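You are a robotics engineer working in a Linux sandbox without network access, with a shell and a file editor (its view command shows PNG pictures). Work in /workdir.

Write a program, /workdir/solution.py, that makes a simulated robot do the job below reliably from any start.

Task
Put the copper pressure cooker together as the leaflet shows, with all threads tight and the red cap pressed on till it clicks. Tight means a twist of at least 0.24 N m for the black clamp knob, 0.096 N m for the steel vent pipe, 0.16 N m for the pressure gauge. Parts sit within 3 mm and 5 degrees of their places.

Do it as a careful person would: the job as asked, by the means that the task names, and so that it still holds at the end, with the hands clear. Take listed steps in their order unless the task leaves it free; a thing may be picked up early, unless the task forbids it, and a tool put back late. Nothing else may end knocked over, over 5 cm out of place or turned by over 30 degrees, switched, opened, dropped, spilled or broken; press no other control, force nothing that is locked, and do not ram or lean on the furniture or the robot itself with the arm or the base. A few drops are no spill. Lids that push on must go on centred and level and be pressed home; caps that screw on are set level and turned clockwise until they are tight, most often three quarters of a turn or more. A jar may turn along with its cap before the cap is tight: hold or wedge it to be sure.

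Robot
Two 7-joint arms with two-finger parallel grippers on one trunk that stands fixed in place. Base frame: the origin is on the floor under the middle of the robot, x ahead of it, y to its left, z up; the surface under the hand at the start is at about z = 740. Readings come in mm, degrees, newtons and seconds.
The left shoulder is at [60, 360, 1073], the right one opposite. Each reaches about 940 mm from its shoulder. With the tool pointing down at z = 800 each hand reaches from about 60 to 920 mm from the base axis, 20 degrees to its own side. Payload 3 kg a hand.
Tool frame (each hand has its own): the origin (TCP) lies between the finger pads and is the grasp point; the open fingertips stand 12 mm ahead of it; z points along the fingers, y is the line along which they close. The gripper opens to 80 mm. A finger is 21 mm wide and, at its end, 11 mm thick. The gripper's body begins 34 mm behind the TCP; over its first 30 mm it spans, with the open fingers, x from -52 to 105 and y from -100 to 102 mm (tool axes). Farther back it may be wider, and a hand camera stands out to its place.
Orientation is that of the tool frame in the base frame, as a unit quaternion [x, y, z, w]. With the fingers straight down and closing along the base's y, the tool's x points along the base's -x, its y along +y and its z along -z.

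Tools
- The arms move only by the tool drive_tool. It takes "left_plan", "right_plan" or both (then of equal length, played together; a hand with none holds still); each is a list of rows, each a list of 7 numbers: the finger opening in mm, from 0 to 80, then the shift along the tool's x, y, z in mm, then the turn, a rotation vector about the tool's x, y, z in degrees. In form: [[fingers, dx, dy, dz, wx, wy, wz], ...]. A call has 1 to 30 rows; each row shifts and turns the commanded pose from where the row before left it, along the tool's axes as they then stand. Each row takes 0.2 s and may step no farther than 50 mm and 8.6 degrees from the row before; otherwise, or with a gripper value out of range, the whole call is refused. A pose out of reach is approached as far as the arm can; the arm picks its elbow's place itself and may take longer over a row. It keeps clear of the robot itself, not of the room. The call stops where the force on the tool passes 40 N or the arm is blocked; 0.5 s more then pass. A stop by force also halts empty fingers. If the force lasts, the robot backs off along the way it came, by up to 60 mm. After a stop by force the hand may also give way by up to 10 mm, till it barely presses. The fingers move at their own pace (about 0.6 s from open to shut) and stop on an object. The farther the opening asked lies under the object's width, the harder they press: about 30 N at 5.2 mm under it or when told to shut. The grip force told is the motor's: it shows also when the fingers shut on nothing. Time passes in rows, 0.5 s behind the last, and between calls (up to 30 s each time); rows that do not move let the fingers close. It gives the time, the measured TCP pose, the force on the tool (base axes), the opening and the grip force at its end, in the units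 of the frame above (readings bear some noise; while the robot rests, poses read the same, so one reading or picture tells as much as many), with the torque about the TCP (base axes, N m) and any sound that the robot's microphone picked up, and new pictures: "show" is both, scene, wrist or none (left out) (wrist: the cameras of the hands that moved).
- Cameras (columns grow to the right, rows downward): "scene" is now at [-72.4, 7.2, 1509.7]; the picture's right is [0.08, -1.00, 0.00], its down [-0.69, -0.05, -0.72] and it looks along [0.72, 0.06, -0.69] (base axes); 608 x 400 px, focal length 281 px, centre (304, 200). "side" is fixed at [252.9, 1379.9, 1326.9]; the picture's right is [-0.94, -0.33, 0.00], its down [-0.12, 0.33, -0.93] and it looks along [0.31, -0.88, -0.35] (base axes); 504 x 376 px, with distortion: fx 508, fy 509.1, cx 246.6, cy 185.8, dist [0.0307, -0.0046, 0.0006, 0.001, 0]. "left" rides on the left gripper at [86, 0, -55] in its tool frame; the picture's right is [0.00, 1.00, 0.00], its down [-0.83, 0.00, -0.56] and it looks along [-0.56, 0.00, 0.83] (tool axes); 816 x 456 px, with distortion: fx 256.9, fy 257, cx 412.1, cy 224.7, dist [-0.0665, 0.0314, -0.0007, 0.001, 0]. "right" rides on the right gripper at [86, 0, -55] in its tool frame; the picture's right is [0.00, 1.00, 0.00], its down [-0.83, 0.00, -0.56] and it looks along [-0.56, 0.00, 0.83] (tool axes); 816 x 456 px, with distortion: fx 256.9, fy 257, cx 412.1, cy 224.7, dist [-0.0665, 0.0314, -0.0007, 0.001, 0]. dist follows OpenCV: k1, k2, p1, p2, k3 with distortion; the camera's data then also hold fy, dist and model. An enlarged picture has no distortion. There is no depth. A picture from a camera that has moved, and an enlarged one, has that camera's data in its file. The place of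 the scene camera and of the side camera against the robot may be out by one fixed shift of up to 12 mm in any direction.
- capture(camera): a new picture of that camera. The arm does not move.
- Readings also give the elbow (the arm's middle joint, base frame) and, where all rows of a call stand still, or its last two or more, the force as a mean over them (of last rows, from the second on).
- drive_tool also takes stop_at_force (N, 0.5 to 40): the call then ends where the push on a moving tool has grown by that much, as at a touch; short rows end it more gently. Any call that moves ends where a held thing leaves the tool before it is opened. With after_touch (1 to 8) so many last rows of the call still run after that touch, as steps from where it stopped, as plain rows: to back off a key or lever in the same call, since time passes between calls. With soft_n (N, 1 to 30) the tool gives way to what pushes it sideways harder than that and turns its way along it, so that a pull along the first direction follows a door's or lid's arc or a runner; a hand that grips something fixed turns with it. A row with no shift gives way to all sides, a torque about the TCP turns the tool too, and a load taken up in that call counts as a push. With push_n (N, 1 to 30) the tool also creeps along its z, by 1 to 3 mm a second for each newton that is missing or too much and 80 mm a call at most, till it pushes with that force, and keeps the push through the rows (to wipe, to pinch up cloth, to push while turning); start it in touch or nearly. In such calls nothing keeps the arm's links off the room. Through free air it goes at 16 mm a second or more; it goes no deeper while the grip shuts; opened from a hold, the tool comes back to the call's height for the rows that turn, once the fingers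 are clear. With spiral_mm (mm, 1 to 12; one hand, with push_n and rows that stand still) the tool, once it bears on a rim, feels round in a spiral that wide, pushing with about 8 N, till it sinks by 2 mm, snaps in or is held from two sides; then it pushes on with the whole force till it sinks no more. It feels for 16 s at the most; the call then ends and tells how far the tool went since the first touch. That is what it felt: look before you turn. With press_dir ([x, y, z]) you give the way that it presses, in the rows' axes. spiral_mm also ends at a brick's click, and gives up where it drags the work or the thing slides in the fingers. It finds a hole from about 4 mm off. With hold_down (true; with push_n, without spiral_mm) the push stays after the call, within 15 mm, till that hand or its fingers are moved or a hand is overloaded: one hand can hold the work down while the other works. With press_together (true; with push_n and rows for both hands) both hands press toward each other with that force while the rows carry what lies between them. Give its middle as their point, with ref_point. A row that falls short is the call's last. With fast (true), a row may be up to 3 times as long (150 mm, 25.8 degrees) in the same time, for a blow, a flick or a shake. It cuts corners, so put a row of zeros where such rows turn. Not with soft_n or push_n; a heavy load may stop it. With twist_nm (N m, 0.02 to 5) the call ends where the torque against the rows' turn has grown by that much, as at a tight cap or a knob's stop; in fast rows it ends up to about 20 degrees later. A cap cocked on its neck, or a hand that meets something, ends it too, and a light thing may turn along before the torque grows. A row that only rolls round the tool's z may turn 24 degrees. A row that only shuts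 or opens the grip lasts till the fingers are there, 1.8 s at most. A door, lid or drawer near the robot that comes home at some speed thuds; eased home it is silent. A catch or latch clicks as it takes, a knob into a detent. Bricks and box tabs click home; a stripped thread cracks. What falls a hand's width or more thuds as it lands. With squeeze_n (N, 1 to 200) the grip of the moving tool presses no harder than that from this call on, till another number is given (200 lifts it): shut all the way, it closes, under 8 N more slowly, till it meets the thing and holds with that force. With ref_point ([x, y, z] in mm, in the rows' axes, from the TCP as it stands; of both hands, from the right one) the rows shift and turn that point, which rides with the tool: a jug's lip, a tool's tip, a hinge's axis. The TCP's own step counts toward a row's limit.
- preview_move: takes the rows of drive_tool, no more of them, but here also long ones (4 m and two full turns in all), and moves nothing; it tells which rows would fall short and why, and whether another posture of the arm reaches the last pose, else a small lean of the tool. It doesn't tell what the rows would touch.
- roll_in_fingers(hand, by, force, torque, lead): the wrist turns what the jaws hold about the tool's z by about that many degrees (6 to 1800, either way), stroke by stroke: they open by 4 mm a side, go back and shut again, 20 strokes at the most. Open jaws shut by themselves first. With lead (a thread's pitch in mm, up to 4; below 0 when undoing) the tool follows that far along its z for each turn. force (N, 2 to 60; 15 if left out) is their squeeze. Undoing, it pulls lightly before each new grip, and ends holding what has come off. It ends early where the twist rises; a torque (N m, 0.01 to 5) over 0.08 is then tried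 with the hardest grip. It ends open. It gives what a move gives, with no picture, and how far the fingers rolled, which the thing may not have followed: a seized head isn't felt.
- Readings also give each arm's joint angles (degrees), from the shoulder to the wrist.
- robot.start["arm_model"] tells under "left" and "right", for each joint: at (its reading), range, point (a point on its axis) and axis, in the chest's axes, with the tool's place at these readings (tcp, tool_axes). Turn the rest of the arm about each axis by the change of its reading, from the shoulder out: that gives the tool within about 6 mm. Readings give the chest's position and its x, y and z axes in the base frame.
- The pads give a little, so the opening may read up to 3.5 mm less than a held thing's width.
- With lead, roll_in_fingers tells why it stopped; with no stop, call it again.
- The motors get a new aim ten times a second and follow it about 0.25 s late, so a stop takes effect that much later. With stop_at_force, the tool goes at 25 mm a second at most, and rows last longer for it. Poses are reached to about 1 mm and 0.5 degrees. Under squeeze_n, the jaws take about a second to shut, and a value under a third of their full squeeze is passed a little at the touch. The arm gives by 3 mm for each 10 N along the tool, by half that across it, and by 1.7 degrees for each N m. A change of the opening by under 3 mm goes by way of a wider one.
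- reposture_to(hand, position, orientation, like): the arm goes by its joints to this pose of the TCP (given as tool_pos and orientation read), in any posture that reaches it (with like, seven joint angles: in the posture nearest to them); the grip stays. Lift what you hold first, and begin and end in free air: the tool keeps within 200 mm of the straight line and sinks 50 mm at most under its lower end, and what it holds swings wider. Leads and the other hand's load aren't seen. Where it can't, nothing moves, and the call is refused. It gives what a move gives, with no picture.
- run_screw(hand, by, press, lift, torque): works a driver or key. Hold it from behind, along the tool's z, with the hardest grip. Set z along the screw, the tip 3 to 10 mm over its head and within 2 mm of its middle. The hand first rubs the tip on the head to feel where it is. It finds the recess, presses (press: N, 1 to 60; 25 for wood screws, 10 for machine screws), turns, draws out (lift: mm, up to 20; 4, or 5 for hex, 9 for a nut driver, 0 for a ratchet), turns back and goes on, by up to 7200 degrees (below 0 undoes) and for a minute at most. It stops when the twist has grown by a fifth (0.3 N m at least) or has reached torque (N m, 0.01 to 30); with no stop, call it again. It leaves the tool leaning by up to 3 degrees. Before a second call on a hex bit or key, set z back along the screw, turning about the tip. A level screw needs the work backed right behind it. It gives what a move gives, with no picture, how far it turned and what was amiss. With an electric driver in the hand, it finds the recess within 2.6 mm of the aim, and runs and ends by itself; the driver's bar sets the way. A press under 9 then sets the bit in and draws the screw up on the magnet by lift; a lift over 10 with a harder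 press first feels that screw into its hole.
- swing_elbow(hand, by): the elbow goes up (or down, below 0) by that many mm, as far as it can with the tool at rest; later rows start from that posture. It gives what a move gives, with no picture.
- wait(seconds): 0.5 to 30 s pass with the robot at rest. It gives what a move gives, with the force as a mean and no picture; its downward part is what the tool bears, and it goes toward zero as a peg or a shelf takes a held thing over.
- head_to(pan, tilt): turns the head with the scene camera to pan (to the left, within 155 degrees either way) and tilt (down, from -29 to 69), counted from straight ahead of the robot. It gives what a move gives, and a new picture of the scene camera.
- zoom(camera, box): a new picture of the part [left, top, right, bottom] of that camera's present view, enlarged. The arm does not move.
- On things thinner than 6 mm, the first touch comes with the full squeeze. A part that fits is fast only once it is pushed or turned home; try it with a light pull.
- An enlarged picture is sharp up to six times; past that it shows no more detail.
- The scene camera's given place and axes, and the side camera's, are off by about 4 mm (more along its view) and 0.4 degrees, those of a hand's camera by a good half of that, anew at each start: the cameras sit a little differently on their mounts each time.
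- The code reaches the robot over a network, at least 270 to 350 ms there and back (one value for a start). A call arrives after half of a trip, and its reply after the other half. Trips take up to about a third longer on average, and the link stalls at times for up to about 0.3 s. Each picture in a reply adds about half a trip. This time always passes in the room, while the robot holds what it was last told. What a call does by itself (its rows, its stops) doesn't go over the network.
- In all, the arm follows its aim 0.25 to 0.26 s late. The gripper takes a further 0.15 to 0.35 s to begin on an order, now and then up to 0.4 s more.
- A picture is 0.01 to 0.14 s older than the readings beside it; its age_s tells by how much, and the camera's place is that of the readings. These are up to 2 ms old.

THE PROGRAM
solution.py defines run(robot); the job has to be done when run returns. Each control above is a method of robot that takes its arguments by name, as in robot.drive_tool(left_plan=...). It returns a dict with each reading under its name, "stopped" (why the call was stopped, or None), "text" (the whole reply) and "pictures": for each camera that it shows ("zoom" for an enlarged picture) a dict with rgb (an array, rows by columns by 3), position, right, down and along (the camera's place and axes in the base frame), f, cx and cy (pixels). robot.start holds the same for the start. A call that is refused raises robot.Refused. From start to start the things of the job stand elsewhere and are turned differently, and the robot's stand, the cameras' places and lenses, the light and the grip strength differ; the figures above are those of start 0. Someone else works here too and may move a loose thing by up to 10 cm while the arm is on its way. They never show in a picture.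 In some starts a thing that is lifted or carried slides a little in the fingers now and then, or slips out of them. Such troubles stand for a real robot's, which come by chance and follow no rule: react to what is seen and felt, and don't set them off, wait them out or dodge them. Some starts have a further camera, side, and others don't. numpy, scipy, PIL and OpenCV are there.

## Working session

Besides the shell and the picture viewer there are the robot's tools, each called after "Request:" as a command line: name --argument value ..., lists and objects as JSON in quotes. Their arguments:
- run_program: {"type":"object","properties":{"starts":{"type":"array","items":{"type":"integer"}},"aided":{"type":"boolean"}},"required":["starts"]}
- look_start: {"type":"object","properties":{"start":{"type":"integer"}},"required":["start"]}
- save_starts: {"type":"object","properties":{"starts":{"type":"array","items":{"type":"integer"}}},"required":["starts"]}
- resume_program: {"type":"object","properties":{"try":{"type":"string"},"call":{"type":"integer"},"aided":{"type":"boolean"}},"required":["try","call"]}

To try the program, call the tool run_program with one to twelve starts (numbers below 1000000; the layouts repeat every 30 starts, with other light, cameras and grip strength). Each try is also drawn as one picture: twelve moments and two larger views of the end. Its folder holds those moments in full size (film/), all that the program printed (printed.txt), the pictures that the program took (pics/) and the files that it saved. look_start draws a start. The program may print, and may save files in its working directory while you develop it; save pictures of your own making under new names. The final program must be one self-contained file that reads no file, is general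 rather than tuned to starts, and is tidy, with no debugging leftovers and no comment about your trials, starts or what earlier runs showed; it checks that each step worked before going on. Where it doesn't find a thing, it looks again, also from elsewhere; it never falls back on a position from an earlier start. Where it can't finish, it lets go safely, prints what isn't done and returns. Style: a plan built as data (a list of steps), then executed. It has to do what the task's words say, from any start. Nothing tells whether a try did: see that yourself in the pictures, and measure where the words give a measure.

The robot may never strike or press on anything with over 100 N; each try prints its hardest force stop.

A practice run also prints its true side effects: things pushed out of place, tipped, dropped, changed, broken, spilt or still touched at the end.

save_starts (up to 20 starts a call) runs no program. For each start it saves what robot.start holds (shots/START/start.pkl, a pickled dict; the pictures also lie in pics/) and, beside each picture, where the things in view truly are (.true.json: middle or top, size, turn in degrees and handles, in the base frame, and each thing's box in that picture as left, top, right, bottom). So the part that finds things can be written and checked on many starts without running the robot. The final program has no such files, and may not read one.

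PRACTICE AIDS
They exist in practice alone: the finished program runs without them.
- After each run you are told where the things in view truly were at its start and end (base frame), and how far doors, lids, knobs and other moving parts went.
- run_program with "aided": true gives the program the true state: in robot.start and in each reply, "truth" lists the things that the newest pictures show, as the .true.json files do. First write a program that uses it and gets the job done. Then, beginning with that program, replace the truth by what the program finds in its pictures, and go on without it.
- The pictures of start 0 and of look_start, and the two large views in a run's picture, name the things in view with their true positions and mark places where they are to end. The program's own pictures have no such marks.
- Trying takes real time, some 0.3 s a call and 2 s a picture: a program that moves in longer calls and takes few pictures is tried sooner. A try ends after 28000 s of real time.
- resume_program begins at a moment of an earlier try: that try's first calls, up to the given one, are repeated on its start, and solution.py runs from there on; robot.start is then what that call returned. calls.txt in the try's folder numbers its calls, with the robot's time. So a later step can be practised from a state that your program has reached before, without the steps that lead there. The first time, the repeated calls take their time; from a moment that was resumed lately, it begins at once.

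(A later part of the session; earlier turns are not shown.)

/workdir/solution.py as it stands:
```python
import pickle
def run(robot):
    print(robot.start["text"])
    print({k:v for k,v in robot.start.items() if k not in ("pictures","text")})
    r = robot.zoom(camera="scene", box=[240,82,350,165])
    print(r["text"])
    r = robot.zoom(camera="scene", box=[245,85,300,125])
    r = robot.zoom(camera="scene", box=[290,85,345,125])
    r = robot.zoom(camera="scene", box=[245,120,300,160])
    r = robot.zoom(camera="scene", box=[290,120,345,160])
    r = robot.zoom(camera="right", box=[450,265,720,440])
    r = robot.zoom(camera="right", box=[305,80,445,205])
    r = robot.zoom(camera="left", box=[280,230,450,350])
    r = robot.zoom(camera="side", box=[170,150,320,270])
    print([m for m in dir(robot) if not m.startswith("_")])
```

View /workdir/runs/002_start0/pics/001_zoom.png

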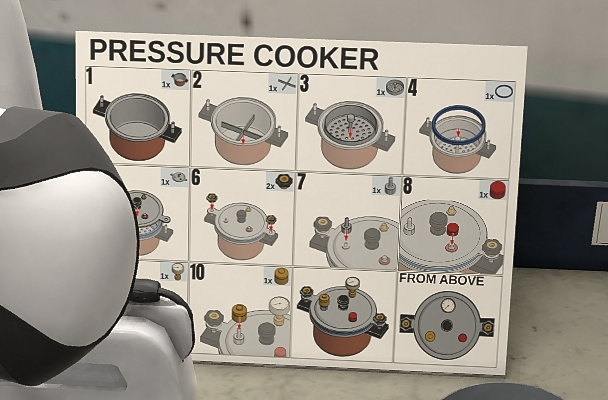

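View /workdir/runs/002_start0/pics/007_zoom.png

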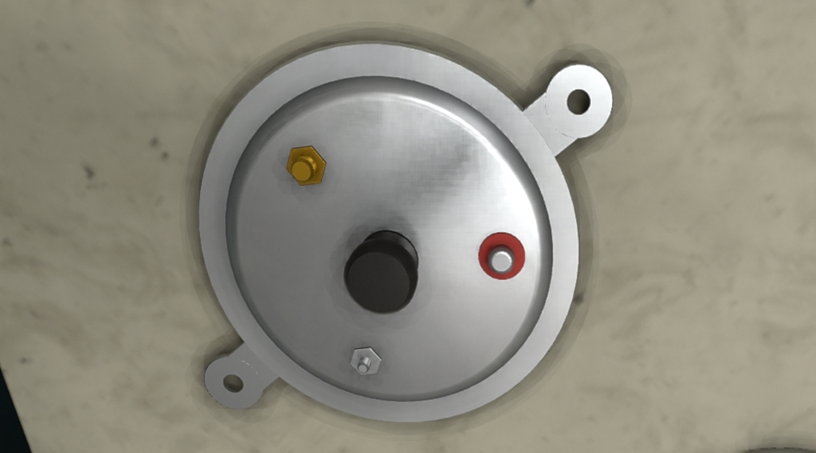

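View /workdir/runs/002_start0/pics/009_zoom.png

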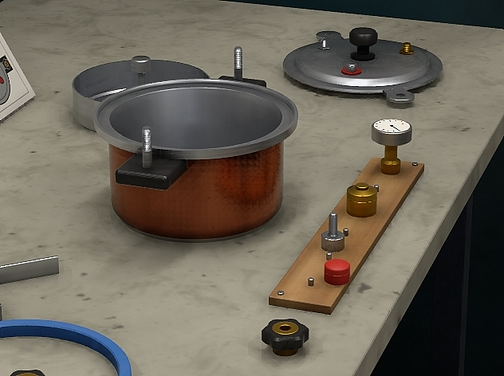

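View /workdir/runs/002_start0/film.png

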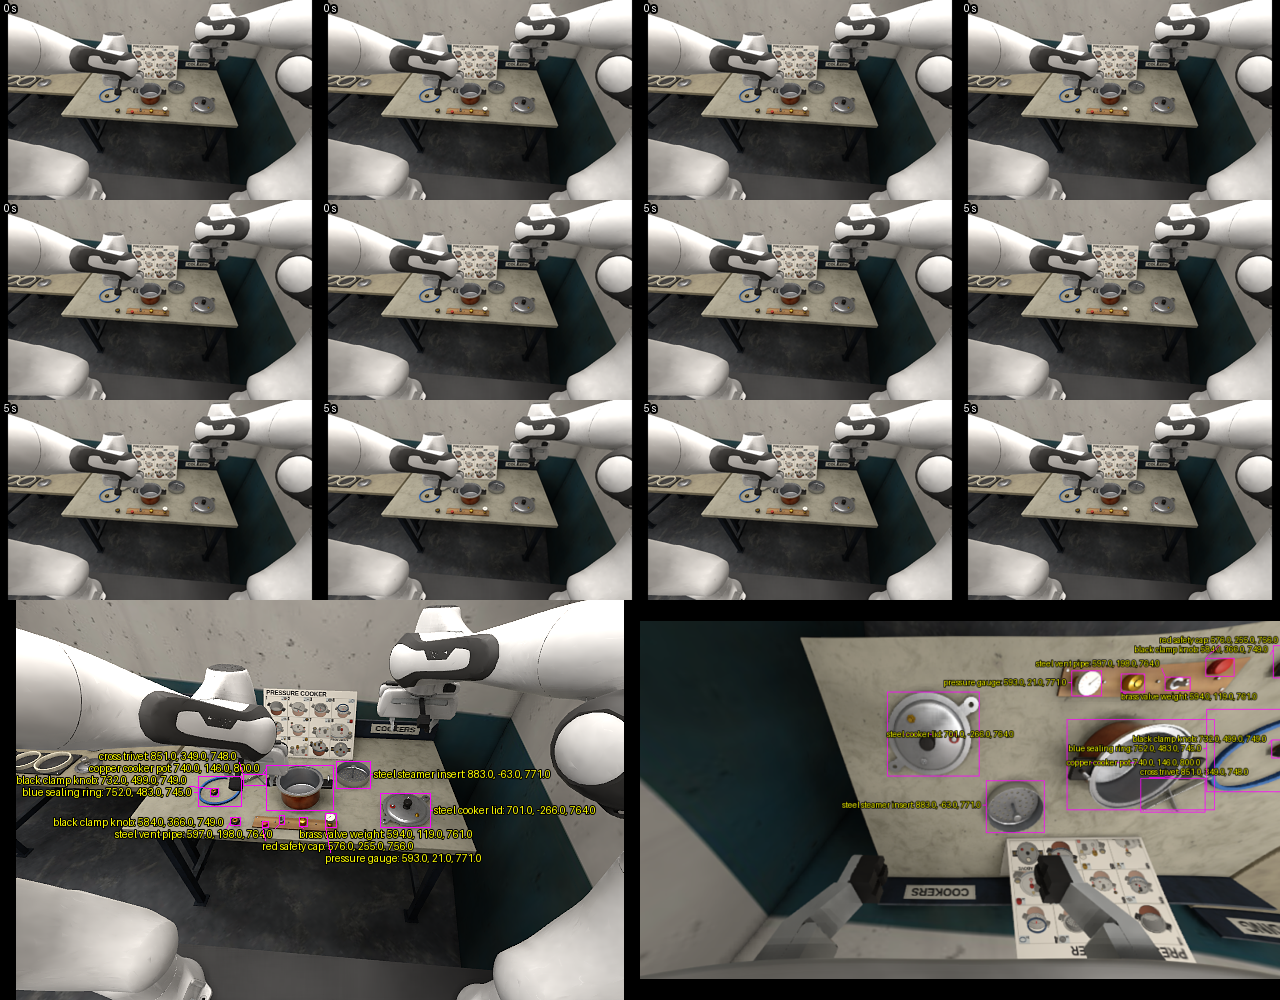

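```bash
cd /workdir; cat > /tmp/a.py <<'EOF'
import pickle, json, glob, numpy as np
for s in range(20):
    st = pickle.load(open(f'shots/{s}/start.pkl','rb'))
    th = {}
    for f in sorted(glob.glob(f'shots/{s}/pics/*.true.json')):
        for t in json.load(open(f))['things']:
            th[(t['name'],tuple(t['centre']))]=t
    print('start',s, 'cams',list(st['pictures']), st['left_tool_pos'], st['right_tool_pos'], st['head pan, tilt'], st['chest position'], st['left_orientation'], st['right_orientation'])
    print('   ', '; '.join(f"{t['name'].split()[-1]} {[int(v) for v in t['centre']]} {int(t['yaw'])} {[int(v) for v in t['size']]}" for t in th.values()))
EOF
python3 /tmp/a.py
```

```text
start 0 cams ['scene', 'right', 'left', 'side'] [471.7, 226.4, 1046.7] [652.8, -195.1, 1120.3] [4.4, 43.8] [0.1, -0.1, 1073.0] [0.0, 1.0, 0.0, 0.0] [0.0, 1.0, 0.0, 0.0]
    pot [740, 146, 800] -90 [252, 181, 120]; trivet [851, 349, 748] -47 [134, 134, 16]; insert [883, -63, 771] -103 [144, 144, 62]; ring [752, 483, 745] -65 [171, 171, 11]; lid [701, -266, 764] 127 [250, 180, 49]; weight [594, 119, 761] -87 [27, 27, 26]; knob [584, 366, 749] -5 [36, 36, 19]; knob [732, 499, 749] 54 [36, 36, 19]; pipe [597, 198, 764] -106 [20, 20, 32]; cap [576, 255, 756] 15 [21, 21, 16]; gauge [593, 21, 771] -90 [38, 38, 46]
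start 1 cams ['scene', 'right', 'left', 'side'] [525.6, 108.0, 1074.7] [467.9, -317.9, 1051.6] [-1.7, 43.7] [-0.1, -0.1, 1073.1] [0.0, 1.0, 0.0, 0.0] [0.0, 1.0, 0.0, 0.0]
    pot [740, 4, 800] -90 [252, 181, 120]; trivet [855, 217, 748] -29 [134, 134, 16]; insert [890, -174, 771] -70 [144, 144, 62]; ring [690, 284, 745] -91 [171, 171, 11]; lid [710, -353, 764] 131 [250, 180, 49]; weight [593, -21, 761] -90 [27, 27, 26]; knob [647, 198, 751] -77 [36, 36, 19]; knob [700, 274, 749] -87 [36, 36, 19]; pipe [580, -215, 756] 50 [20, 20, 32]; cap [543, 73, 748] -126 [21, 21, 16]; gauge [543, -168, 763] 154 [38, 38, 46]
start 2 cams ['scene', 'right', 'left', 'side'] [620.4, 257.6, 1026.8] [642.3, -266.0, 1039.7] [-4.3, 43.6] [0.1, 0.0, 1073.0] [0.0, 1.0, 0.0, 0.0] [0.0, 1.0, 0.0, 0.0]
    pot [776, -31, 800] -90 [252, 181, 120]; trivet [895, 178, 748] -53 [134, 134, 16]; insert [921, -201, 771] -90 [144, 144, 62]; ring [741, 298, 745] -105 [171, 171, 11]; lid [728, -317, 764] -23 [250, 180, 49]; weight [649, 134, 757] -86 [27, 27, 26]; knob [650, 245, 749] -89 [36, 36, 19]; knob [735, 320, 749] 154 [36, 36, 19]; pipe [683, 164, 756] -81 [20, 20, 32]; cap [626, -104, 756] -91 [21, 21, 16]; gauge [629, -156, 771] -90 [38, 38, 46]
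start 3 cams ['scene', 'right', 'left', 'side'] [513.3, 217.2, 1102.3] [543.6, -189.5, 1089.5] [7.0, 45.6] [0.1, 0.1, 1073.0] [0.0, 1.0, 0.0, 0.0] [0.0, 1.0, 0.0, 0.0]
    pot [740, 4, 800] -90 [252, 181, 120]; trivet [861, 225, 748] -41 [134, 134, 16]; insert [885, -166, 771] -90 [144, 144, 62]; ring [652, 312, 745] -83 [171, 171, 11]; lid [703, -303, 764] -14 [250, 180, 49]; weight [647, 317, 753] 102 [27, 27, 26]; knob [583, 117, 757] -90 [36, 36, 19]; knob [556, 205, 749] 17 [36, 36, 19]; pipe [801, 315, 756] -58 [20, 20, 32]; cap [593, -71, 756] -90 [21, 21, 16]; gauge [593, -121, 771] -90 [38, 38, 46]
start 4 cams ['scene', 'right', 'left', 'side'] [486.2, 197.3, 1121.1] [604.6, -174.5, 1037.2] [8.7, 46.7] [-0.1, -0.1, 1073.0] [0.0, 1.0, 0.0, 0.0] [0.0, 1.0, 0.0, 0.0]
    pot [776, 40, 800] -90 [252, 181, 120]; trivet [871, 245, 748] -45 [134, 134, 16]; insert [921, -130, 771] -90 [144, 144, 62]; ring [698, 344, 745] -73 [171, 171, 11]; lid [726, -270, 764] -17 [250, 180, 49]; weight [583, 199, 753] -143 [27, 27, 26]; knob [678, 302, 749] -6 [36, 36, 19]; knob [818, 362, 749] 80 [36, 36, 19]; pipe [692, 369, 756] -18 [20, 20, 32]; cap [593, 130, 752] -32 [21, 21, 16]; gauge [629, -85, 771] -90 [38, 38, 46]
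start 5 cams ['scene', 'right', 'left', 'side'] [563.0, 105.5, 1079.2] [460.8, -236.1, 1068.4] [2.5, 45.8] [-0.1, -0.0, 1073.1] [0.0, 1.0, 0.0, 0.0] [0.0, 1.0, 0.0, 0.0]
    pot [740, -66, 800] -90 [252, 181, 120]; trivet [881, 154, 748] 145 [134, 134, 16]; insert [885, -237, 771] -90 [144, 144, 62]; ring [683, 262, 745] -118 [171, 171, 11]; lid [695, -354, 764] -19 [250, 180, 49]; weight [595, -73, 761] -89 [27, 27, 26]; knob [656, 122, 749] 17 [36, 36, 19]; knob [703, 237, 749] 43 [36, 36, 19]; pipe [573, 131, 756] 0 [20, 20, 32]; cap [545, -131, 748] -67 [21, 21, 16]; gauge [593, -191, 771] -90 [38, 38, 46]
start 6 cams ['scene', 'right', 'left', 'side'] [605.5, 303.8, 1113.0] [537.5, -151.8, 1126.3] [18.5, 42.5] [0.0, -0.2, 1073.0] [0.0, 1.0, 0.0, 0.0] [0.0, 1.0, 0.0, 0.0]
    pot [776, 110, 800] -90 [252, 181, 120]; trivet [894, 319, 748] -45 [134, 134, 16]; insert [887, -109, 771] -69 [144, 144, 62]; ring [738, 435, 745] -96 [171, 171, 11]; lid [715, -281, 764] -57 [250, 180, 49]; weight [629, 85, 761] -90 [27, 27, 26]; knob [597, 330, 749] 177 [36, 36, 19]; knob [642, 430, 751] 47 [36, 36, 19]; pipe [585, 199, 756] 176 [20, 20, 32]; cap [577, 49, 748] -159 [21, 21, 16]; gauge [629, -15, 771] -90 [38, 38, 46]
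start 7 cams ['scene', 'right', 'left', 'side'] [593.3, 157.8, 1046.8] [483.2, -284.2, 1038.3] [-0.7, 43.6] [0.1, -0.2, 1073.2] [0.0, 1.0, 0.0, 0.0] [0.0, 1.0, 0.0, 0.0]
    pot [776, -31, 800] -90 [252, 181, 120]; trivet [912, 189, 748] -45 [134, 134, 16]; insert [920, -229, 771] -84 [144, 144, 62]; ring [725, 262, 745] -94 [171, 171, 11]; lid [734, -355, 764] -38 [250, 180, 49]; weight [681, 244, 753] -141 [27, 27, 26]; knob [629, 94, 757] -90 [36, 36, 19]; knob [744, 274, 749] -171 [36, 36, 19]; pipe [584, 150, 756] -122 [20, 20, 32]; cap [629, -106, 756] -90 [21, 21, 16]; gauge [607, -159, 771] -137 [38, 38, 46]
start 8 cams ['scene', 'right', 'left', 'side'] [513.5, 280.0, 1121.3] [482.0, -55.1, 1043.9] [3.7, 43.1] [-0.1, 0.1, 1073.0] [0.0, 1.0, 0.0, 0.0] [0.0, 1.0, 0.0, 0.0]
    pot [740, 146, 800] -90 [252, 181, 120]; trivet [876, 359, 748] -55 [134, 134, 16]; insert [885, -24, 771] -90 [144, 144, 62]; ring [657, 463, 745] -98 [171, 171, 11]; lid [701, -175, 764] -26 [250, 180, 49]; weight [641, 302, 753] 57 [27, 27, 26]; knob [700, 377, 751] -128 [36, 36, 19]; knob [557, 342, 749] 6 [36, 36, 19]; pipe [666, 488, 756] 131 [20, 20, 32]; cap [593, 71, 756] -90 [21, 21, 16]; gauge [593, 21, 771] -90 [38, 38, 46]
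start 9 cams ['scene', 'right', 'left', 'side'] [321.9, 688.3, 1049.2] [572.4, -123.6, 1045.8] [4.2, 45.6] [0.0, 0.1, 1072.8] [0.0, 1.0, 0.0, 0.0] [0.0, 1.0, 0.0, 0.0]
    pot [740, 146, 800] -90 [252, 181, 120]; trivet [896, 372, 748] -45 [134, 134, 16]; insert [880, -84, 771] -122 [144, 144, 62]; ring [689, 441, 745] -102 [171, 171, 11]; lid [663, -231, 764] -128 [250, 180, 49]; weight [593, 121, 761] -90 [27, 27, 26]; knob [707, 439, 749] 118 [36, 36, 19]; knob [830, 457, 749] -19 [36, 36, 19]; pipe [594, 295, 764] 46 [20, 20, 32]; cap [581, 252, 756] -105 [21, 21, 16]; gauge [593, 21, 771] -90 [38, 38, 46]
start 10 cams ['scene', 'right', 'left', 'side'] [504.1, 264.1, 1118.9] [496.9, -132.8, 1118.4] [1.1, 43.7] [0.1, 0.1, 1073.0] [0.0, 1.0, 0.0, 0.0] [0.0, 1.0, 0.0, 0.0]
    pot [740, 146, 800] -90 [252, 181, 120]; trivet [848, 341, 748] -45 [134, 134, 16]; insert [885, -32, 771] -113 [144, 144, 62]; ring [723, 457, 745] -87 [171, 171, 11]; lid [717, -168, 764] -19 [250, 180, 49]; weight [670, 440, 753] 76 [27, 27, 26]; knob [630, 369, 749] -146 [36, 36, 19]; knob [558, 334, 749] 24 [36, 36, 19]; pipe [657, 317, 756] -124 [20, 20, 32]; cap [593, 71, 756] -90 [21, 21, 16]; gauge [593, 21, 771] -90 [38, 38, 46]
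start 11 cams ['scene', 'right', 'left', 'side'] [472.0, 230.3, 1067.9] [547.9, -194.4, 1044.6] [1.9, 46.2] [-0.0, -0.1, 1073.1] [0.0, 1.0, 0.0, 0.0] [0.0, 1.0, 0.0, 0.0]
    pot [740, 75, 800] -90 [252, 181, 120]; trivet [880, 302, 748] -32 [134, 134, 16]; insert [871, -112, 771] -101 [144, 144, 62]; ring [703, 347, 745] -83 [171, 171, 11]; lid [667, -288, 764] 126 [250, 180, 49]; weight [575, 268, 753] 171 [27, 27, 26]; knob [718, 358, 749] 104 [36, 36, 19]; knob [598, 375, 749] -23 [36, 36, 19]; pipe [695, 304, 756] 5 [20, 20, 32]; cap [566, -149, 748] -144 [21, 21, 16]; gauge [541, -12, 763] -47 [38, 38, 46]
start 12 cams ['scene', 'right', 'left', 'side'] [545.1, 373.2, 1083.5] [610.9, -123.2, 1061.8] [4.5, 43.4] [0.1, 0.0, 1073.1] [0.0, 1.0, 0.0, 0.0] [0.0, 1.0, 0.0, 0.0]
    pot [740, 146, 800] -90 [252, 181, 120]; trivet [837, 393, 748] -64 [134, 134, 16]; insert [885, -24, 771] -90 [144, 144, 62]; ring [696, 421, 745] -78 [171, 171, 11]; lid [706, -168, 764] -36 [250, 180, 49]; weight [593, 121, 761] -90 [27, 27, 26]; knob [592, 478, 749] 20 [36, 36, 19]; knob [575, 389, 749] -108 [36, 36, 19]; pipe [673, 403, 756] 166 [20, 20, 32]; cap [545, 67, 748] -132 [21, 21, 16]; gauge [593, 21, 771] -90 [38, 38, 46]
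start 13 cams ['scene', 'right', 'left', 'side'] [550.2, 164.8, 1054.9] [485.7, -231.0, 1066.5] [4.2, 44.5] [-0.1, 0.1, 1073.1] [0.0, 1.0, 0.0, 0.0] [0.0, 1.0, 0.0, 0.0]
    pot [740, 4, 800] -90 [252, 181, 120]; trivet [852, 244, 748] -29 [134, 134, 16]; insert [885, -166, 771] -90 [144, 144, 62]; ring [679, 287, 745] -76 [171, 171, 11]; lid [698, -294, 764] -16 [250, 180, 49]; weight [690, 239, 753] 72 [27, 27, 26]; knob [614, 292, 751] 120 [36, 36, 19]; knob [678, 268, 749] 31 [36, 36, 19]; pipe [569, 208, 756] 155 [20, 20, 32]; cap [555, -72, 748] 67 [21, 21, 16]; gauge [593, -121, 771] -90 [38, 38, 46]
start 14 cams ['scene', 'right', 'left', 'side'] [638.6, 227.9, 1024.1] [629.6, -216.4, 1121.2] [-1.2, 42.5] [-0.1, -0.1, 1073.1] [0.0, 1.0, 0.0, 0.0] [0.0, 1.0, 0.0, 0.0]
    pot [776, 40, 800] -90 [252, 181, 120]; trivet [871, 245, 748] -45 [134, 134, 16]; insert [940, -166, 771] -90 [144, 144, 62]; ring [718, 354, 745] -101 [171, 171, 11]; lid [726, -330, 764] 114 [250, 180, 49]; weight [629, 15, 761] -90 [27, 27, 26]; knob [733, 355, 749] 117 [36, 36, 19]; knob [614, 206, 749] 44 [36, 36, 19]; pipe [572, 115, 756] 30 [20, 20, 32]; cap [629, -35, 756] -90 [21, 21, 16]; gauge [629, -85, 771] -90 [38, 38, 46]
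start 15 cams ['scene', 'right', 'left', 'side'] [504.8, 344.2, 1054.8] [624.5, -171.9, 1100.8] [1.1, 43.8] [-0.0, -0.0, 1073.0] [0.0, 1.0, 0.0, 0.0] [0.0, 1.0, 0.0, 0.0]
    pot [740, 146, 800] -90 [252, 181, 120]; trivet [835, 351, 748] -45 [134, 134, 16]; insert [869, -39, 771] -106 [144, 144, 62]; ring [714, 473, 745] -64 [171, 171, 11]; lid [681, -239, 764] -72 [250, 180, 49]; weight [593, 172, 761] -78 [27, 27, 26]; knob [560, 411, 749] 164 [36, 36, 19]; knob [545, 255, 749] -164 [36, 36, 19]; pipe [619, 338, 756] -66 [20, 20, 32]; cap [536, 86, 748] 79 [21, 21, 16]; gauge [543, -21, 763] 128 [38, 38, 46]
start 16 cams ['scene', 'right', 'left', 'side'] [477.6, 704.1, 1028.2] [586.9, -228.7, 1021.1] [-1.3, 42.5] [-0.1, 0.0, 1073.1] [0.0, 1.0, 0.0, 0.0] [0.0, 1.0, 0.0, 0.0]
    pot [776, -31, 800] -90 [252, 181, 120]; trivet [888, 183, 748] -47 [134, 134, 16]; insert [921, -201, 771] -90 [144, 144, 62]; ring [720, 280, 745] -80 [171, 171, 11]; lid [725, -310, 764] -18 [250, 180, 49]; weight [702, 223, 753] 156 [27, 27, 26]; knob [648, 135, 749] -34 [36, 36, 19]; knob [623, 240, 749] -82 [36, 36, 19]; pipe [749, 283, 756] -85 [20, 20, 32]; cap [629, -106, 756] -90 [21, 21, 16]; gauge [629, -156, 771] -90 [38, 38, 46]
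start 17 cams ['scene', 'right', 'left', 'side'] [569.3, 309.2, 1092.2] [674.6, -166.0, 1020.2] [5.1, 42.7] [0.1, -0.1, 1073.1] [0.0, 1.0, 0.0, 0.0] [0.0, 1.0, 0.0, 0.0]
    pot [740, 146, 800] -90 [252, 181, 120]; trivet [891, 372, 748] -43 [134, 134, 16]; insert [895, -63, 771] -122 [144, 144, 62]; ring [681, 415, 745] -88 [171, 171, 11]; lid [702, -243, 764] -134 [250, 180, 49]; weight [680, 407, 753] 9 [27, 27, 26]; knob [607, 313, 749] -113 [36, 36, 19]; knob [562, 380, 749] 35 [36, 36, 19]; pipe [572, 497, 756] -7 [20, 20, 32]; cap [593, 71, 756] -90 [21, 21, 16]; gauge [600, -91, 763] -55 [38, 38, 46]
start 18 cams ['scene', 'right', 'left', 'side'] [499.9, 332.9, 1054.7] [644.1, -117.9, 1045.1] [6.6, 46.1] [0.1, 0.0, 1073.1] [0.0, 1.0, 0.0, 0.0] [0.0, 1.0, 0.0, 0.0]
    pot [740, 146, 800] -90 [252, 181, 120]; trivet [835, 351, 748] -45 [134, 134, 16]; insert [885, -45, 771] -81 [144, 144, 62]; ring [687, 470, 745] -122 [171, 171, 11]; lid [646, -233, 764] -134 [250, 180, 49]; weight [555, 270, 757] 170 [27, 27, 26]; knob [701, 466, 749] 5 [36, 36, 19]; knob [613, 298, 757] 73 [36, 36, 19]; pipe [589, 200, 764] -103 [20, 20, 32]; cap [551, 80, 748] -29 [21, 21, 16]; gauge [593, 21, 771] -90 [38, 38, 46]
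start 19 cams ['scene', 'right', 'left', 'side'] [518.4, 226.8, 1096.0] [550.0, -200.2, 1047.4] [7.3, 45.9] [0.1, -0.0, 1073.0] [0.0, 1.0, 0.0, 0.0] [0.0, 1.0, 0.0, 0.0]
    pot [740, 4, 800] -90 [252, 181, 120]; trivet [851, 239, 748] -47 [134, 134, 16]; insert [885, -166, 771] -90 [144, 144, 62]; ring [695, 279, 745] -64 [171, 171, 11]; lid [714, -305, 764] -29 [250, 180, 49]; weight [546, 136, 753] -48 [27, 27, 26]; knob [705, 264, 749] 88 [36, 36, 19]; knob [571, 209, 749] 138 [36, 36, 19]; pipe [651, 299, 756] 113 [20, 20, 32]; cap [593, -71, 756] -90 [21, 21, 16]; gauge [593, -121, 771] -90 [38, 38, 46]
```

```bash
cd /workdir; mkdir -p v; cat > /tmp/b.py <<'EOF'
import pickle, numpy as np, cv2
ims=[]
for s in range(20):
    st = pickle.load(open(f'shots/{s}/start.pkl','rb'))
    im = st['pictures']['scene']['rgb'][40:300,100:520].copy()
    cv2.putText(im,str(s),(5,20),0,0.7,(255,255,0),2)
    ims.append(im)
g = np.vstack([np.hstack(ims[i*4:i*4+4]) for i in range(5)])
cv2.imwrite('v/scenes.png', g[...,::-1])
EOF
python3 /tmp/b.py
```

```text
(no output)
```

View /workdir/v/scenes.png

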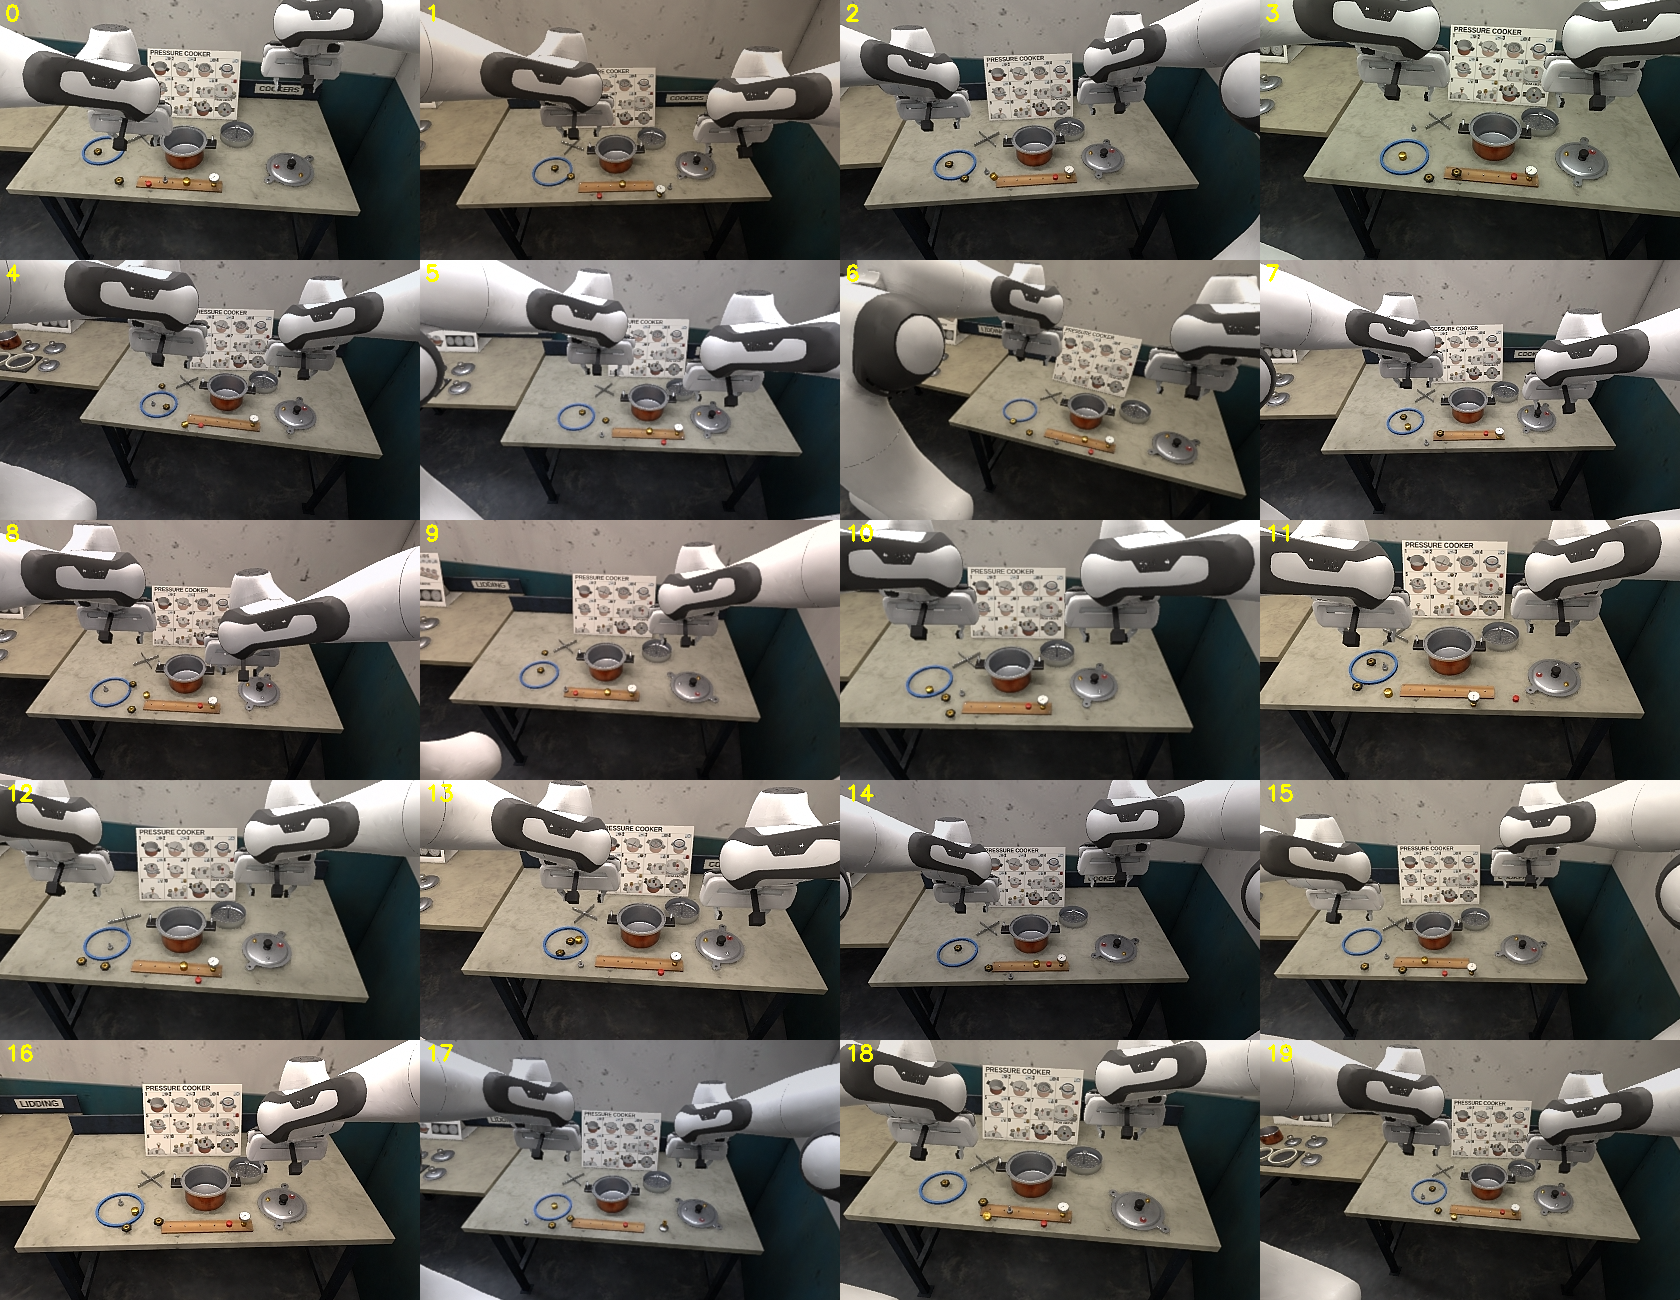

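```bash
cd /workdir; cat > /tmp/a.py <<'EOF'
import pickle, json, glob, numpy as np
for s in range(20):
    st = pickle.load(open(f'shots/{s}/start.pkl','rb'))
    th = {}
    for f in sorted(glob.glob(f'shots/{s}/pics/*.true.json')):
        for t in json.load(open(f))['things']:
            th[(t['name'],tuple(t['centre']))]=t
    for t in th.values():
        if t['tilt']!=0 or t['foot_top_z'][0] not in (740,748): print(s,t)
    print(s, [(k, p['rgb'].shape[:2], round(p['f'])) for k,p in st['pictures'].items()], st['pictures']['scene']['position'])
print({k:(v if k!='rgb' else None) for k,v in st['pictures']['left'].items()})
EOF
python3 /tmp/a.py
```

```text
0 [('scene', (400, 608), 281), ('right', (456, 816), 257), ('left', (456, 816), 257), ('side', (376, 504), 508)] [ -72.4    7.2 1509.7]
1 {'name': 'black clamp knob', 'centre': [647.0, 198.0, 751.0], 'size': [36.0, 36.0, 19.0], 'yaw': -77.0, 'tilt': 8, 'foot_top_z': [738.0, 764.0], 'box': [231, 248, 250, 263]}
1 [('scene', (400, 608), 244), ('right', (456, 816), 257), ('left', (456, 816), 257), ('side', (376, 504), 408)] [ -72.1   -2.7 1509.7]
2 {'name': 'brass valve weight', 'centre': [649.0, 134.0, 757.0], 'size': [27.0, 27.0, 26.0], 'yaw': -86.0, 'tilt': 26, 'foot_top_z': [739.0, 775.0], 'box': [256, 232, 273, 251]}
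2 [('scene', (400, 608), 266), ('right', (456, 816), 257), ('left', (456, 816), 257), ('side', (376, 504), 508)] [ -72.2   -6.8 1509.9]
3 [('scene', (400, 608), 307), ('right', (456, 816), 257), ('left', (456, 816), 257), ('side', (376, 504), 388)] [ -74.6   11.1 1506.7]
4 {'name': 'brass valve weight', 'centre': [583.0, 199.0, 753.0], 'size': [27.0, 27.0, 26.0], 'yaw': -143.0, 'tilt': 90, 'foot_top_z': [735.0, 771.0], 'box': [270, 245, 283, 259]}
4 {'name': 'red safety cap', 'centre': [593.0, 130.0, 752.0], 'size': [21.0, 21.0, 16.0], 'yaw': -32.0, 'tilt': 28, 'foot_top_z': [738.0, 765.0], 'box': [280, 237, 290, 247]}
4 [('scene', (400, 608), 242), ('right', (456, 816), 257), ('left', (456, 816), 257), ('side', (376, 504), 508)] [ -76.1   13.5 1505. ]
5 [('scene', (400, 608), 234), ('right', (456, 816), 257), ('left', (456, 816), 257), ('side', (376, 504), 464)] [ -74.2    3.8 1506.5]
6 {'name': 'black clamp knob', 'centre': [642.0, 430.0, 751.0], 'size': [36.0, 36.0, 19.0], 'yaw': 47.0, 'tilt': 8, 'foot_top_z': [738.0, 764.0], 'box': [216, 277, 236, 294]}
6 [('scene', (400, 608), 237), ('right', (456, 816), 257), ('left', (456, 816), 257), ('side', (376, 504), 437)] [ -75.8   29.5 1511.6]
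7 [('scene', (400, 608), 237), ('right', (456, 816), 257), ('left', (456, 816), 257), ('side', (376, 504), 508)] [-7.2000e+01 -1.2000e+00  1.5099e+03]
8 {'name': 'black clamp knob', 'centre': [700.0, 377.0, 751.0], 'size': [36.0, 36.0, 19.0], 'yaw': -128.0, 'tilt': 9, 'foot_top_z': [738.0, 764.0], 'box': [195, 242, 209, 252]}
8 [('scene', (400, 608), 250), ('right', (456, 816), 257), ('left', (456, 816), 257), ('side', (376, 504), 508)] [ -71.7    5.9 1510.7]
9 [('scene', (400, 608), 248), ('right', (456, 816), 257), ('left', (456, 816), 257), ('side', (376, 504), 374)] [ -74.2    6.6 1506.7]
10 [('scene', (400, 608), 292), ('right', (456, 816), 257), ('left', (456, 816), 257), ('side', (376, 504), 460)] [ -72.2    1.8 1509.7]
11 [('scene', (400, 608), 308), ('right', (456, 816), 257), ('left', (456, 816), 257), ('side', (376, 504), 504)] [ -74.5    3.  1505.9]
12 [('scene', (400, 608), 298), ('right', (456, 816), 257), ('left', (456, 816), 257), ('side', (376, 504), 484)] [ -72.1    7.2 1510.2]
13 {'name': 'black clamp knob', 'centre': [614.0, 292.0, 751.0], 'size': [36.0, 36.0, 19.0], 'yaw': 120.0, 'tilt': 9, 'foot_top_z': [738.0, 764.0], 'box': [238, 272, 258, 289]}
13 [('scene', (400, 608), 283), ('right', (456, 816), 257), ('left', (456, 816), 257), ('side', (376, 504), 458)] [ -73.1    6.7 1508.5]
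14 [('scene', (400, 608), 254), ('right', (456, 816), 257), ('left', (456, 816), 257), ('side', (376, 504), 508)] [ -71.    -2.  1511.7]
15 [('scene', (400, 608), 244), ('right', (456, 816), 257), ('left', (456, 816), 257), ('side', (376, 504), 508)] [ -72.2    1.8 1509.5]
16 [('scene', (400, 608), 304), ('right', (456, 816), 257), ('left', (456, 816), 257), ('side', (376, 504), 508)] [ -71.    -2.1 1511.7]
17 {'name': 'pressure gauge', 'centre': [600.0, -91.0, 763.0], 'size': [38.0, 38.0, 46.0], 'yaw': -55.0, 'tilt': 180, 'foot_top_z': [740.0, 786.0], 'box': [310, 191, 322, 206]}
17 [('scene', (400, 608), 238), ('right', (456, 816), 257), ('left', (456, 816), 257), ('side', (376, 504), 508)] [ -71.5    8.2 1511.3]
18 {'name': 'brass valve weight', 'centre': [555.0, 270.0, 757.0], 'size': [27.0, 27.0, 26.0], 'yaw': 170.0, 'tilt': 22, 'foot_top_z': [739.0, 775.0], 'box': [289, 229, 304, 243]}
18 [('scene', (400, 608), 299), ('right', (456, 816), 257), ('left', (456, 816), 257), ('side', (376, 504), 410)] [ -74.9   10.3 1505.9]
19 [('scene', (400, 608), 230), ('right', (456, 816), 257), ('left', (456, 816), 257), ('side', (376, 504), 467)] [ -74.9   11.4 1506.2]
{'position': array([ 432.6,  226.8, 1150. ]), 'right': array([-3.e-04,  1.e+00,  4.e-04]), 'down': array([8.272e-01, 1.000e-04, 5.618e-01]), 'along': array([ 5.618e-01,  5.000e-04, -8.272e-01]), 'f': 256.9, 'cx': 412.1, 'cy': 224.7, 'fy': 257.0, 'dist': array([-0.0665,  0.0314, -0.0007,  0.001 ,  0.    ]), 'model': 'radial', 'age_s': 0.017, 'rgb': None}
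```

```bash
cd /workdir; mkdir -p dev; cat > dev/lib0.py <<'EOF'
import numpy as np, pickle, time
from scipy.spatial.transform import Rotation as Rot
np.set_printoptions(precision=2, suppress=True, linewidth=200)
DOWN = np.array([[-1.,0,0],[0,1,0],[0,0,-1]])
def rz(a): return Rot.from_euler('z', a, degrees=True).as_matrix()
def ry(a): return Rot.from_euler('y', a, degrees=True).as_matrix()
def rx(a): return Rot.from_euler('x', a, degrees=True).as_matrix()
def down(yaw=0, pitch=0): return rz(yaw) @ ry(pitch) @ DOWN
class Bot:
    def __init__(s, robot):
        s.r = robot; s.last = robot.start
        s.grip = {h: (80. if s.last[h+'_grip_width']>79 else 0.) for h in ('left','right')}
        s.log=[]
    def pose(s,h):
        return np.array(s.last[h+'_tool_pos'],float), Rot.from_quat(s.last[h+'_orientation']).as_matrix()
    def call(s,name,**k):
        r = getattr(s.r,name)(**k)
        if 'left_tool_pos' in r: s.last = r
        return r
    def rows(s,h,p,R,grip=None,step=40.,turn=8.,start=None):
        p0,R0 = start or s.pose(h)
        if grip is not None: s.grip[h]=grip
        rv = Rot.from_matrix(R0.T@R).as_rotvec(degrees=True)
        n = int(max(1,np.ceil(np.linalg.norm(p-p0)/step),np.ceil(np.linalg.norm(rv)/turn)))
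        out=[]
        for i in range(n):
            Ri = R0@Rot.from_rotvec(rv*i/n,degrees=True).as_matrix()
            out.append([float(s.grip[h]),*map(float,Ri.T@((p-p0)/n)),*map(float,rv/n)])
        return out
    def move(s,h,p,R=None,grip=None,step=40.,turn=8.,**k):
        p=np.array(p,float)
        if R is None: R=s.pose(h)[1]
        rows=s.rows(h,p,R,grip,step,turn)
        for i in range(0,len(rows),30):
            r=s.call('drive_tool',**{h+'_plan':rows[i:i+30]},**k)
            if r['stopped']: break
        q,Q=s.pose(h)
        print(f"t={r['time_s']} {h} ->{p} err {q-p} ang {Rot.from_matrix(R.T@Q).as_rotvec(degrees=True)} F {r[h+'_ft_force']} T {r[h+'_wrist_torque']} w {r[h+'_grip_width']} gf {r[h+'_grip_force']} stop {r['stopped']} J {r[h+'_joint angles']}")
        return r
    def truth(s,name,r=None):
        return [t for t in (r or s.r.start)['truth'] if name in t['name']]
def project(pic,P):
    d=np.atleast_2d(P)-pic['position']
    x=d@pic['right']/(d@pic['along']); y=d@pic['down']/(d@pic['along'])
    if 'dist' in pic:
        k1,k2,p1,p2,k3=pic['dist']; r2=x*x+y*y; g=1+k1*r2+k2*r2**2+k3*r2**3
        x,y=x*g+2*p1*x*y+p2*(r2+2*x*x), y*g+p1*(r2+2*y*y)+2*p2*x*y
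    return np.c_[pic['f']*x+pic['cx'],pic.get('fy',pic['f'])*y+pic['cy']]
EOF
cat > dev/e1.py <<'EOF'
def run(robot):
    b=Bot(robot)
    r=b.move('left',[450,600,1050],down(0)); print(r['text'])
    b.move('right',[450,-500,1050],down(0))
    for bx in ([245,85,300,125],[290,85,345,125],[245,120,300,160],[290,120,345,160]):
        robot.zoom(camera='scene',box=bx)
    b.move('left',[820,146,1000],down(0,-40),show='wrist')
    r=robot.zoom(camera='left',box=[208,40,608,264]); print(r['text']); print({k:v for k,v in r['pictures']['zoom'].items() if k!='rgb'}); print(r.keys())
    b.move('left',[740,146,950],down(0,0),show='wrist')
    b.move('left',[740,146,950],down(0,30),show='wrist')
    robot.zoom(camera='left',box=[208,110,608,334])
    b.move('left',[851,349,850],down(0,30),show='wrist')
    b.move('left',[752,483,850],down(0,30),show='wrist')
    b.move('left',[594,150,850],down(0,0),show='wrist')
    b.move('left',[500,500,1000],down(0,0))
    b.move('right',[883,-63,950],down(0,0),show='wrist')
    b.move('right',[701,-266,850],down(0,0),show='wrist')
    b.move('right',[600,-266,850],down(0,0),show='wrist')
EOF
cat dev/lib0.py dev/e1.py > solution.py
```

```text
(no output)
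```

Request:
run_program --starts '[0]' --aided true

```text
start 0: the program ran to its end; ended at 39 s after 18 calls; force stops 0; side effects: none; picture: runs/003_start0/film.png
truly, at the start (base frame, mm): copper cooker pot middle [740.0, 146.0, 800.0], turned -90.0 degrees; cross trivet middle [851.0, 349.0, 748.0], turned -47.0 degrees; steel steamer insert middle [883.0, -63.0, 771.0], turned -103.0 degrees; blue sealing ring middle [752.0, 483.0, 745.0], turned -65.0 degrees; steel cooker lid middle [701.0, -266.0, 764.0], turned 127.0 degrees; brass valve weight middle [594.0, 119.0, 761.0], turned -87.0 degrees; black clamp knob middle [584.0, 366.0, 749.0], turned -5.0 degrees; black clamp knob middle [732.0, 499.0, 749.0], turned 54.0 degrees; steel vent pipe middle [597.0, 198.0, 764.0], turned -106.0 degrees; red safety cap middle [576.0, 255.0, 756.0], turned 15.0 degrees; pressure gauge middle [593.0, 21.0, 771.0], turned -90.0 degrees
truly, at the end (base frame, mm): copper cooker pot middle [740.0, 146.0, 800.0], turned -90.0 degrees; cross trivet middle [851.0, 349.0, 748.0], turned -47.0 degrees; steel steamer insert middle [883.0, -63.0, 771.0], turned -103.0 degrees; blue sealing ring middle [752.0, 483.0, 745.0], turned -65.0 degrees; steel cooker lid middle [701.0, -266.0, 764.0], turned 127.0 degrees; brass valve weight middle [594.0, 119.0, 761.0], turned -87.0 degrees; black clamp knob middle [584.0, 366.0, 749.0], turned -5.0 degrees; black clamp knob middle [732.0, 499.0, 749.0], turned 54.0 degrees; steel vent pipe middle [597.0, 198.0, 764.0], turned -106.0 degrees; red safety cap middle [576.0, 255.0, 756.0], turned 15.0 degrees; pressure gauge middle [593.0, 21.0, 771.0], turned -90.0 degrees
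chest axes: [[1.0, 0.0, 0.0], [0.0, 1.0, 0.0], [0.0, 0.0, 1.0]]
head pan, tilt: [4.4, 43.8]
t=6.3 right ->[ 450. -500. 1050.] err [0.6 1.6 0.7] ang [-0.11 -0.11 -0.11] F [0.1, -0.3, 0.2] T [-0.02, -0.01, -0.02] w 80.0 gf 0.1 stop None J [-5.2, -22.5, -13.8, 144.7, -6.0, 57.2, -14.8]
t=13.1 left ->[ 820.  146. 1000.] err [-0.2  3.2 -0.2] ang [-0.25  0.12 -0.03] F [0.0, -0.3, 0.5] T [0.01, 0.02, 0.03] w 79.8 gf 0.2 stop None J [26.2, 34.3, -13.1, 95.5, -18.5, 13.2, 34.5]
1.95 times; it has an f, cx and cy of its own
{'position': array([719.3, 149.5, 986.4]), 'right': array([-0.,  1.,  0.]), 'down': array([ 0.27, -0.  ,  0.96]), 'along': array([ 0.96,  0.  , -0.27]), 'f': 501.6, 'cx': 417.3, 'cy': 373.0, 'age_s': 0.025}
dict_keys(['stopped', 'text', '1.95 times; it has an f, cx and cy of its own', 'truth', 'pictures'])
t=16.5 left ->[740. 146. 950.] err [ 0.6 -1.9  2. ] ang [ 0.34 -0.23  0.23] F [0.2, 1.0, 0.4] T [-0.02, 0.0, 0.0] w 79.8 gf 0.2 stop None J [15.7, 35.9, 2.3, 84.4, -1.3, 59.5, 18.2]
t=18.5 left ->[740. 146. 950.] err [-0.2 -0.2 -0.3] ang [ 0.03 -6.1  -0.11] F [-1.0, 0.2, -1.4] T [-0.04, -0.02, -0.01] w 79.8 gf 0.0 stop None J [14.2, 66.3, 4.3, 28.8, 2.9, 108.0, 17.2]
t=20.2 left ->[851. 349. 850.] err [-109.6 -198.1   97.1] ang [-0.05 -5.99 -0.25] F [0.4, -0.5, 0.1] T [0.0, 0.01, -0.01] w 79.8 gf 0.0 stop None J [13.9, 68.5, 4.2, 25.2, 2.8, 109.5, 16.9]
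t=23.6 left ->[752. 483. 850.] err [ -5.9 -17.3   4.9] ang [ 0.19 -0.34  0.17] F [0.4, -0.6, 0.8] T [0.01, 0.0, 0.0] w 79.8 gf 0.2 stop None J [-6.9, 74.0, -2.2, 28.6, -1.8, 106.9, -8.3]
t=26.8 left ->[594. 150. 850.] err [ 5.9  2.3 -1.4] ang [-0.23 -0.23 -0.11] F [-0.4, -0.3, -0.7] T [-0.04, 0.02, -0.01] w 79.8 gf 0.0 stop None J [17.2, 24.5, 3.8, 121.2, -3.4, 34.2, 23.6]
t=30.0 left ->[ 500.  500. 1000.] err [-1.5 -0.4  1. ] ang [0.23 0.23 0.11] F [0.6, 0.6, -0.1] T [-0.02, 0.01, 0.0] w 79.8 gf 0.0 stop None J [-5.6, -9.6, -11.9, 140.5, -2.5, 49.2, -15.9]
t=34.0 right ->[883. -63. 950.] err [-57.9 -59.5  14. ] ang [ 0.   -0.23  0.  ] F [0.3, -0.4, 1.0] T [0.0, 0.0, 0.01] w 80.0 gf 0.0 stop None J [16.8, 67.5, 1.6, 26.9, -1.5, 85.5, 17.5]
t=37.3 right ->[ 701. -266.  850.] err [-1.4  1.5 -3. ] ang [0. 0. 0.] F [0.2, 0.6, 0.8] T [0.01, 0.0, 0.0] w 80.0 gf 0.0 stop None J [8.9, 33.8, -0.5, 105.2, 0.4, 41.0, 8.2]
t=39.0 right ->[ 600. -266.  850.] err [0.1 3.7 2.6] ang [ 0.   -0.23  0.  ] F [0.5, -0.9, 0.1] T [0.01, 0.02, -0.02] w 80.0 gf 0.0 stop None J [10.4, 20.1, -0.2, 127.8, 0.0, 31.8, 10.2]
```

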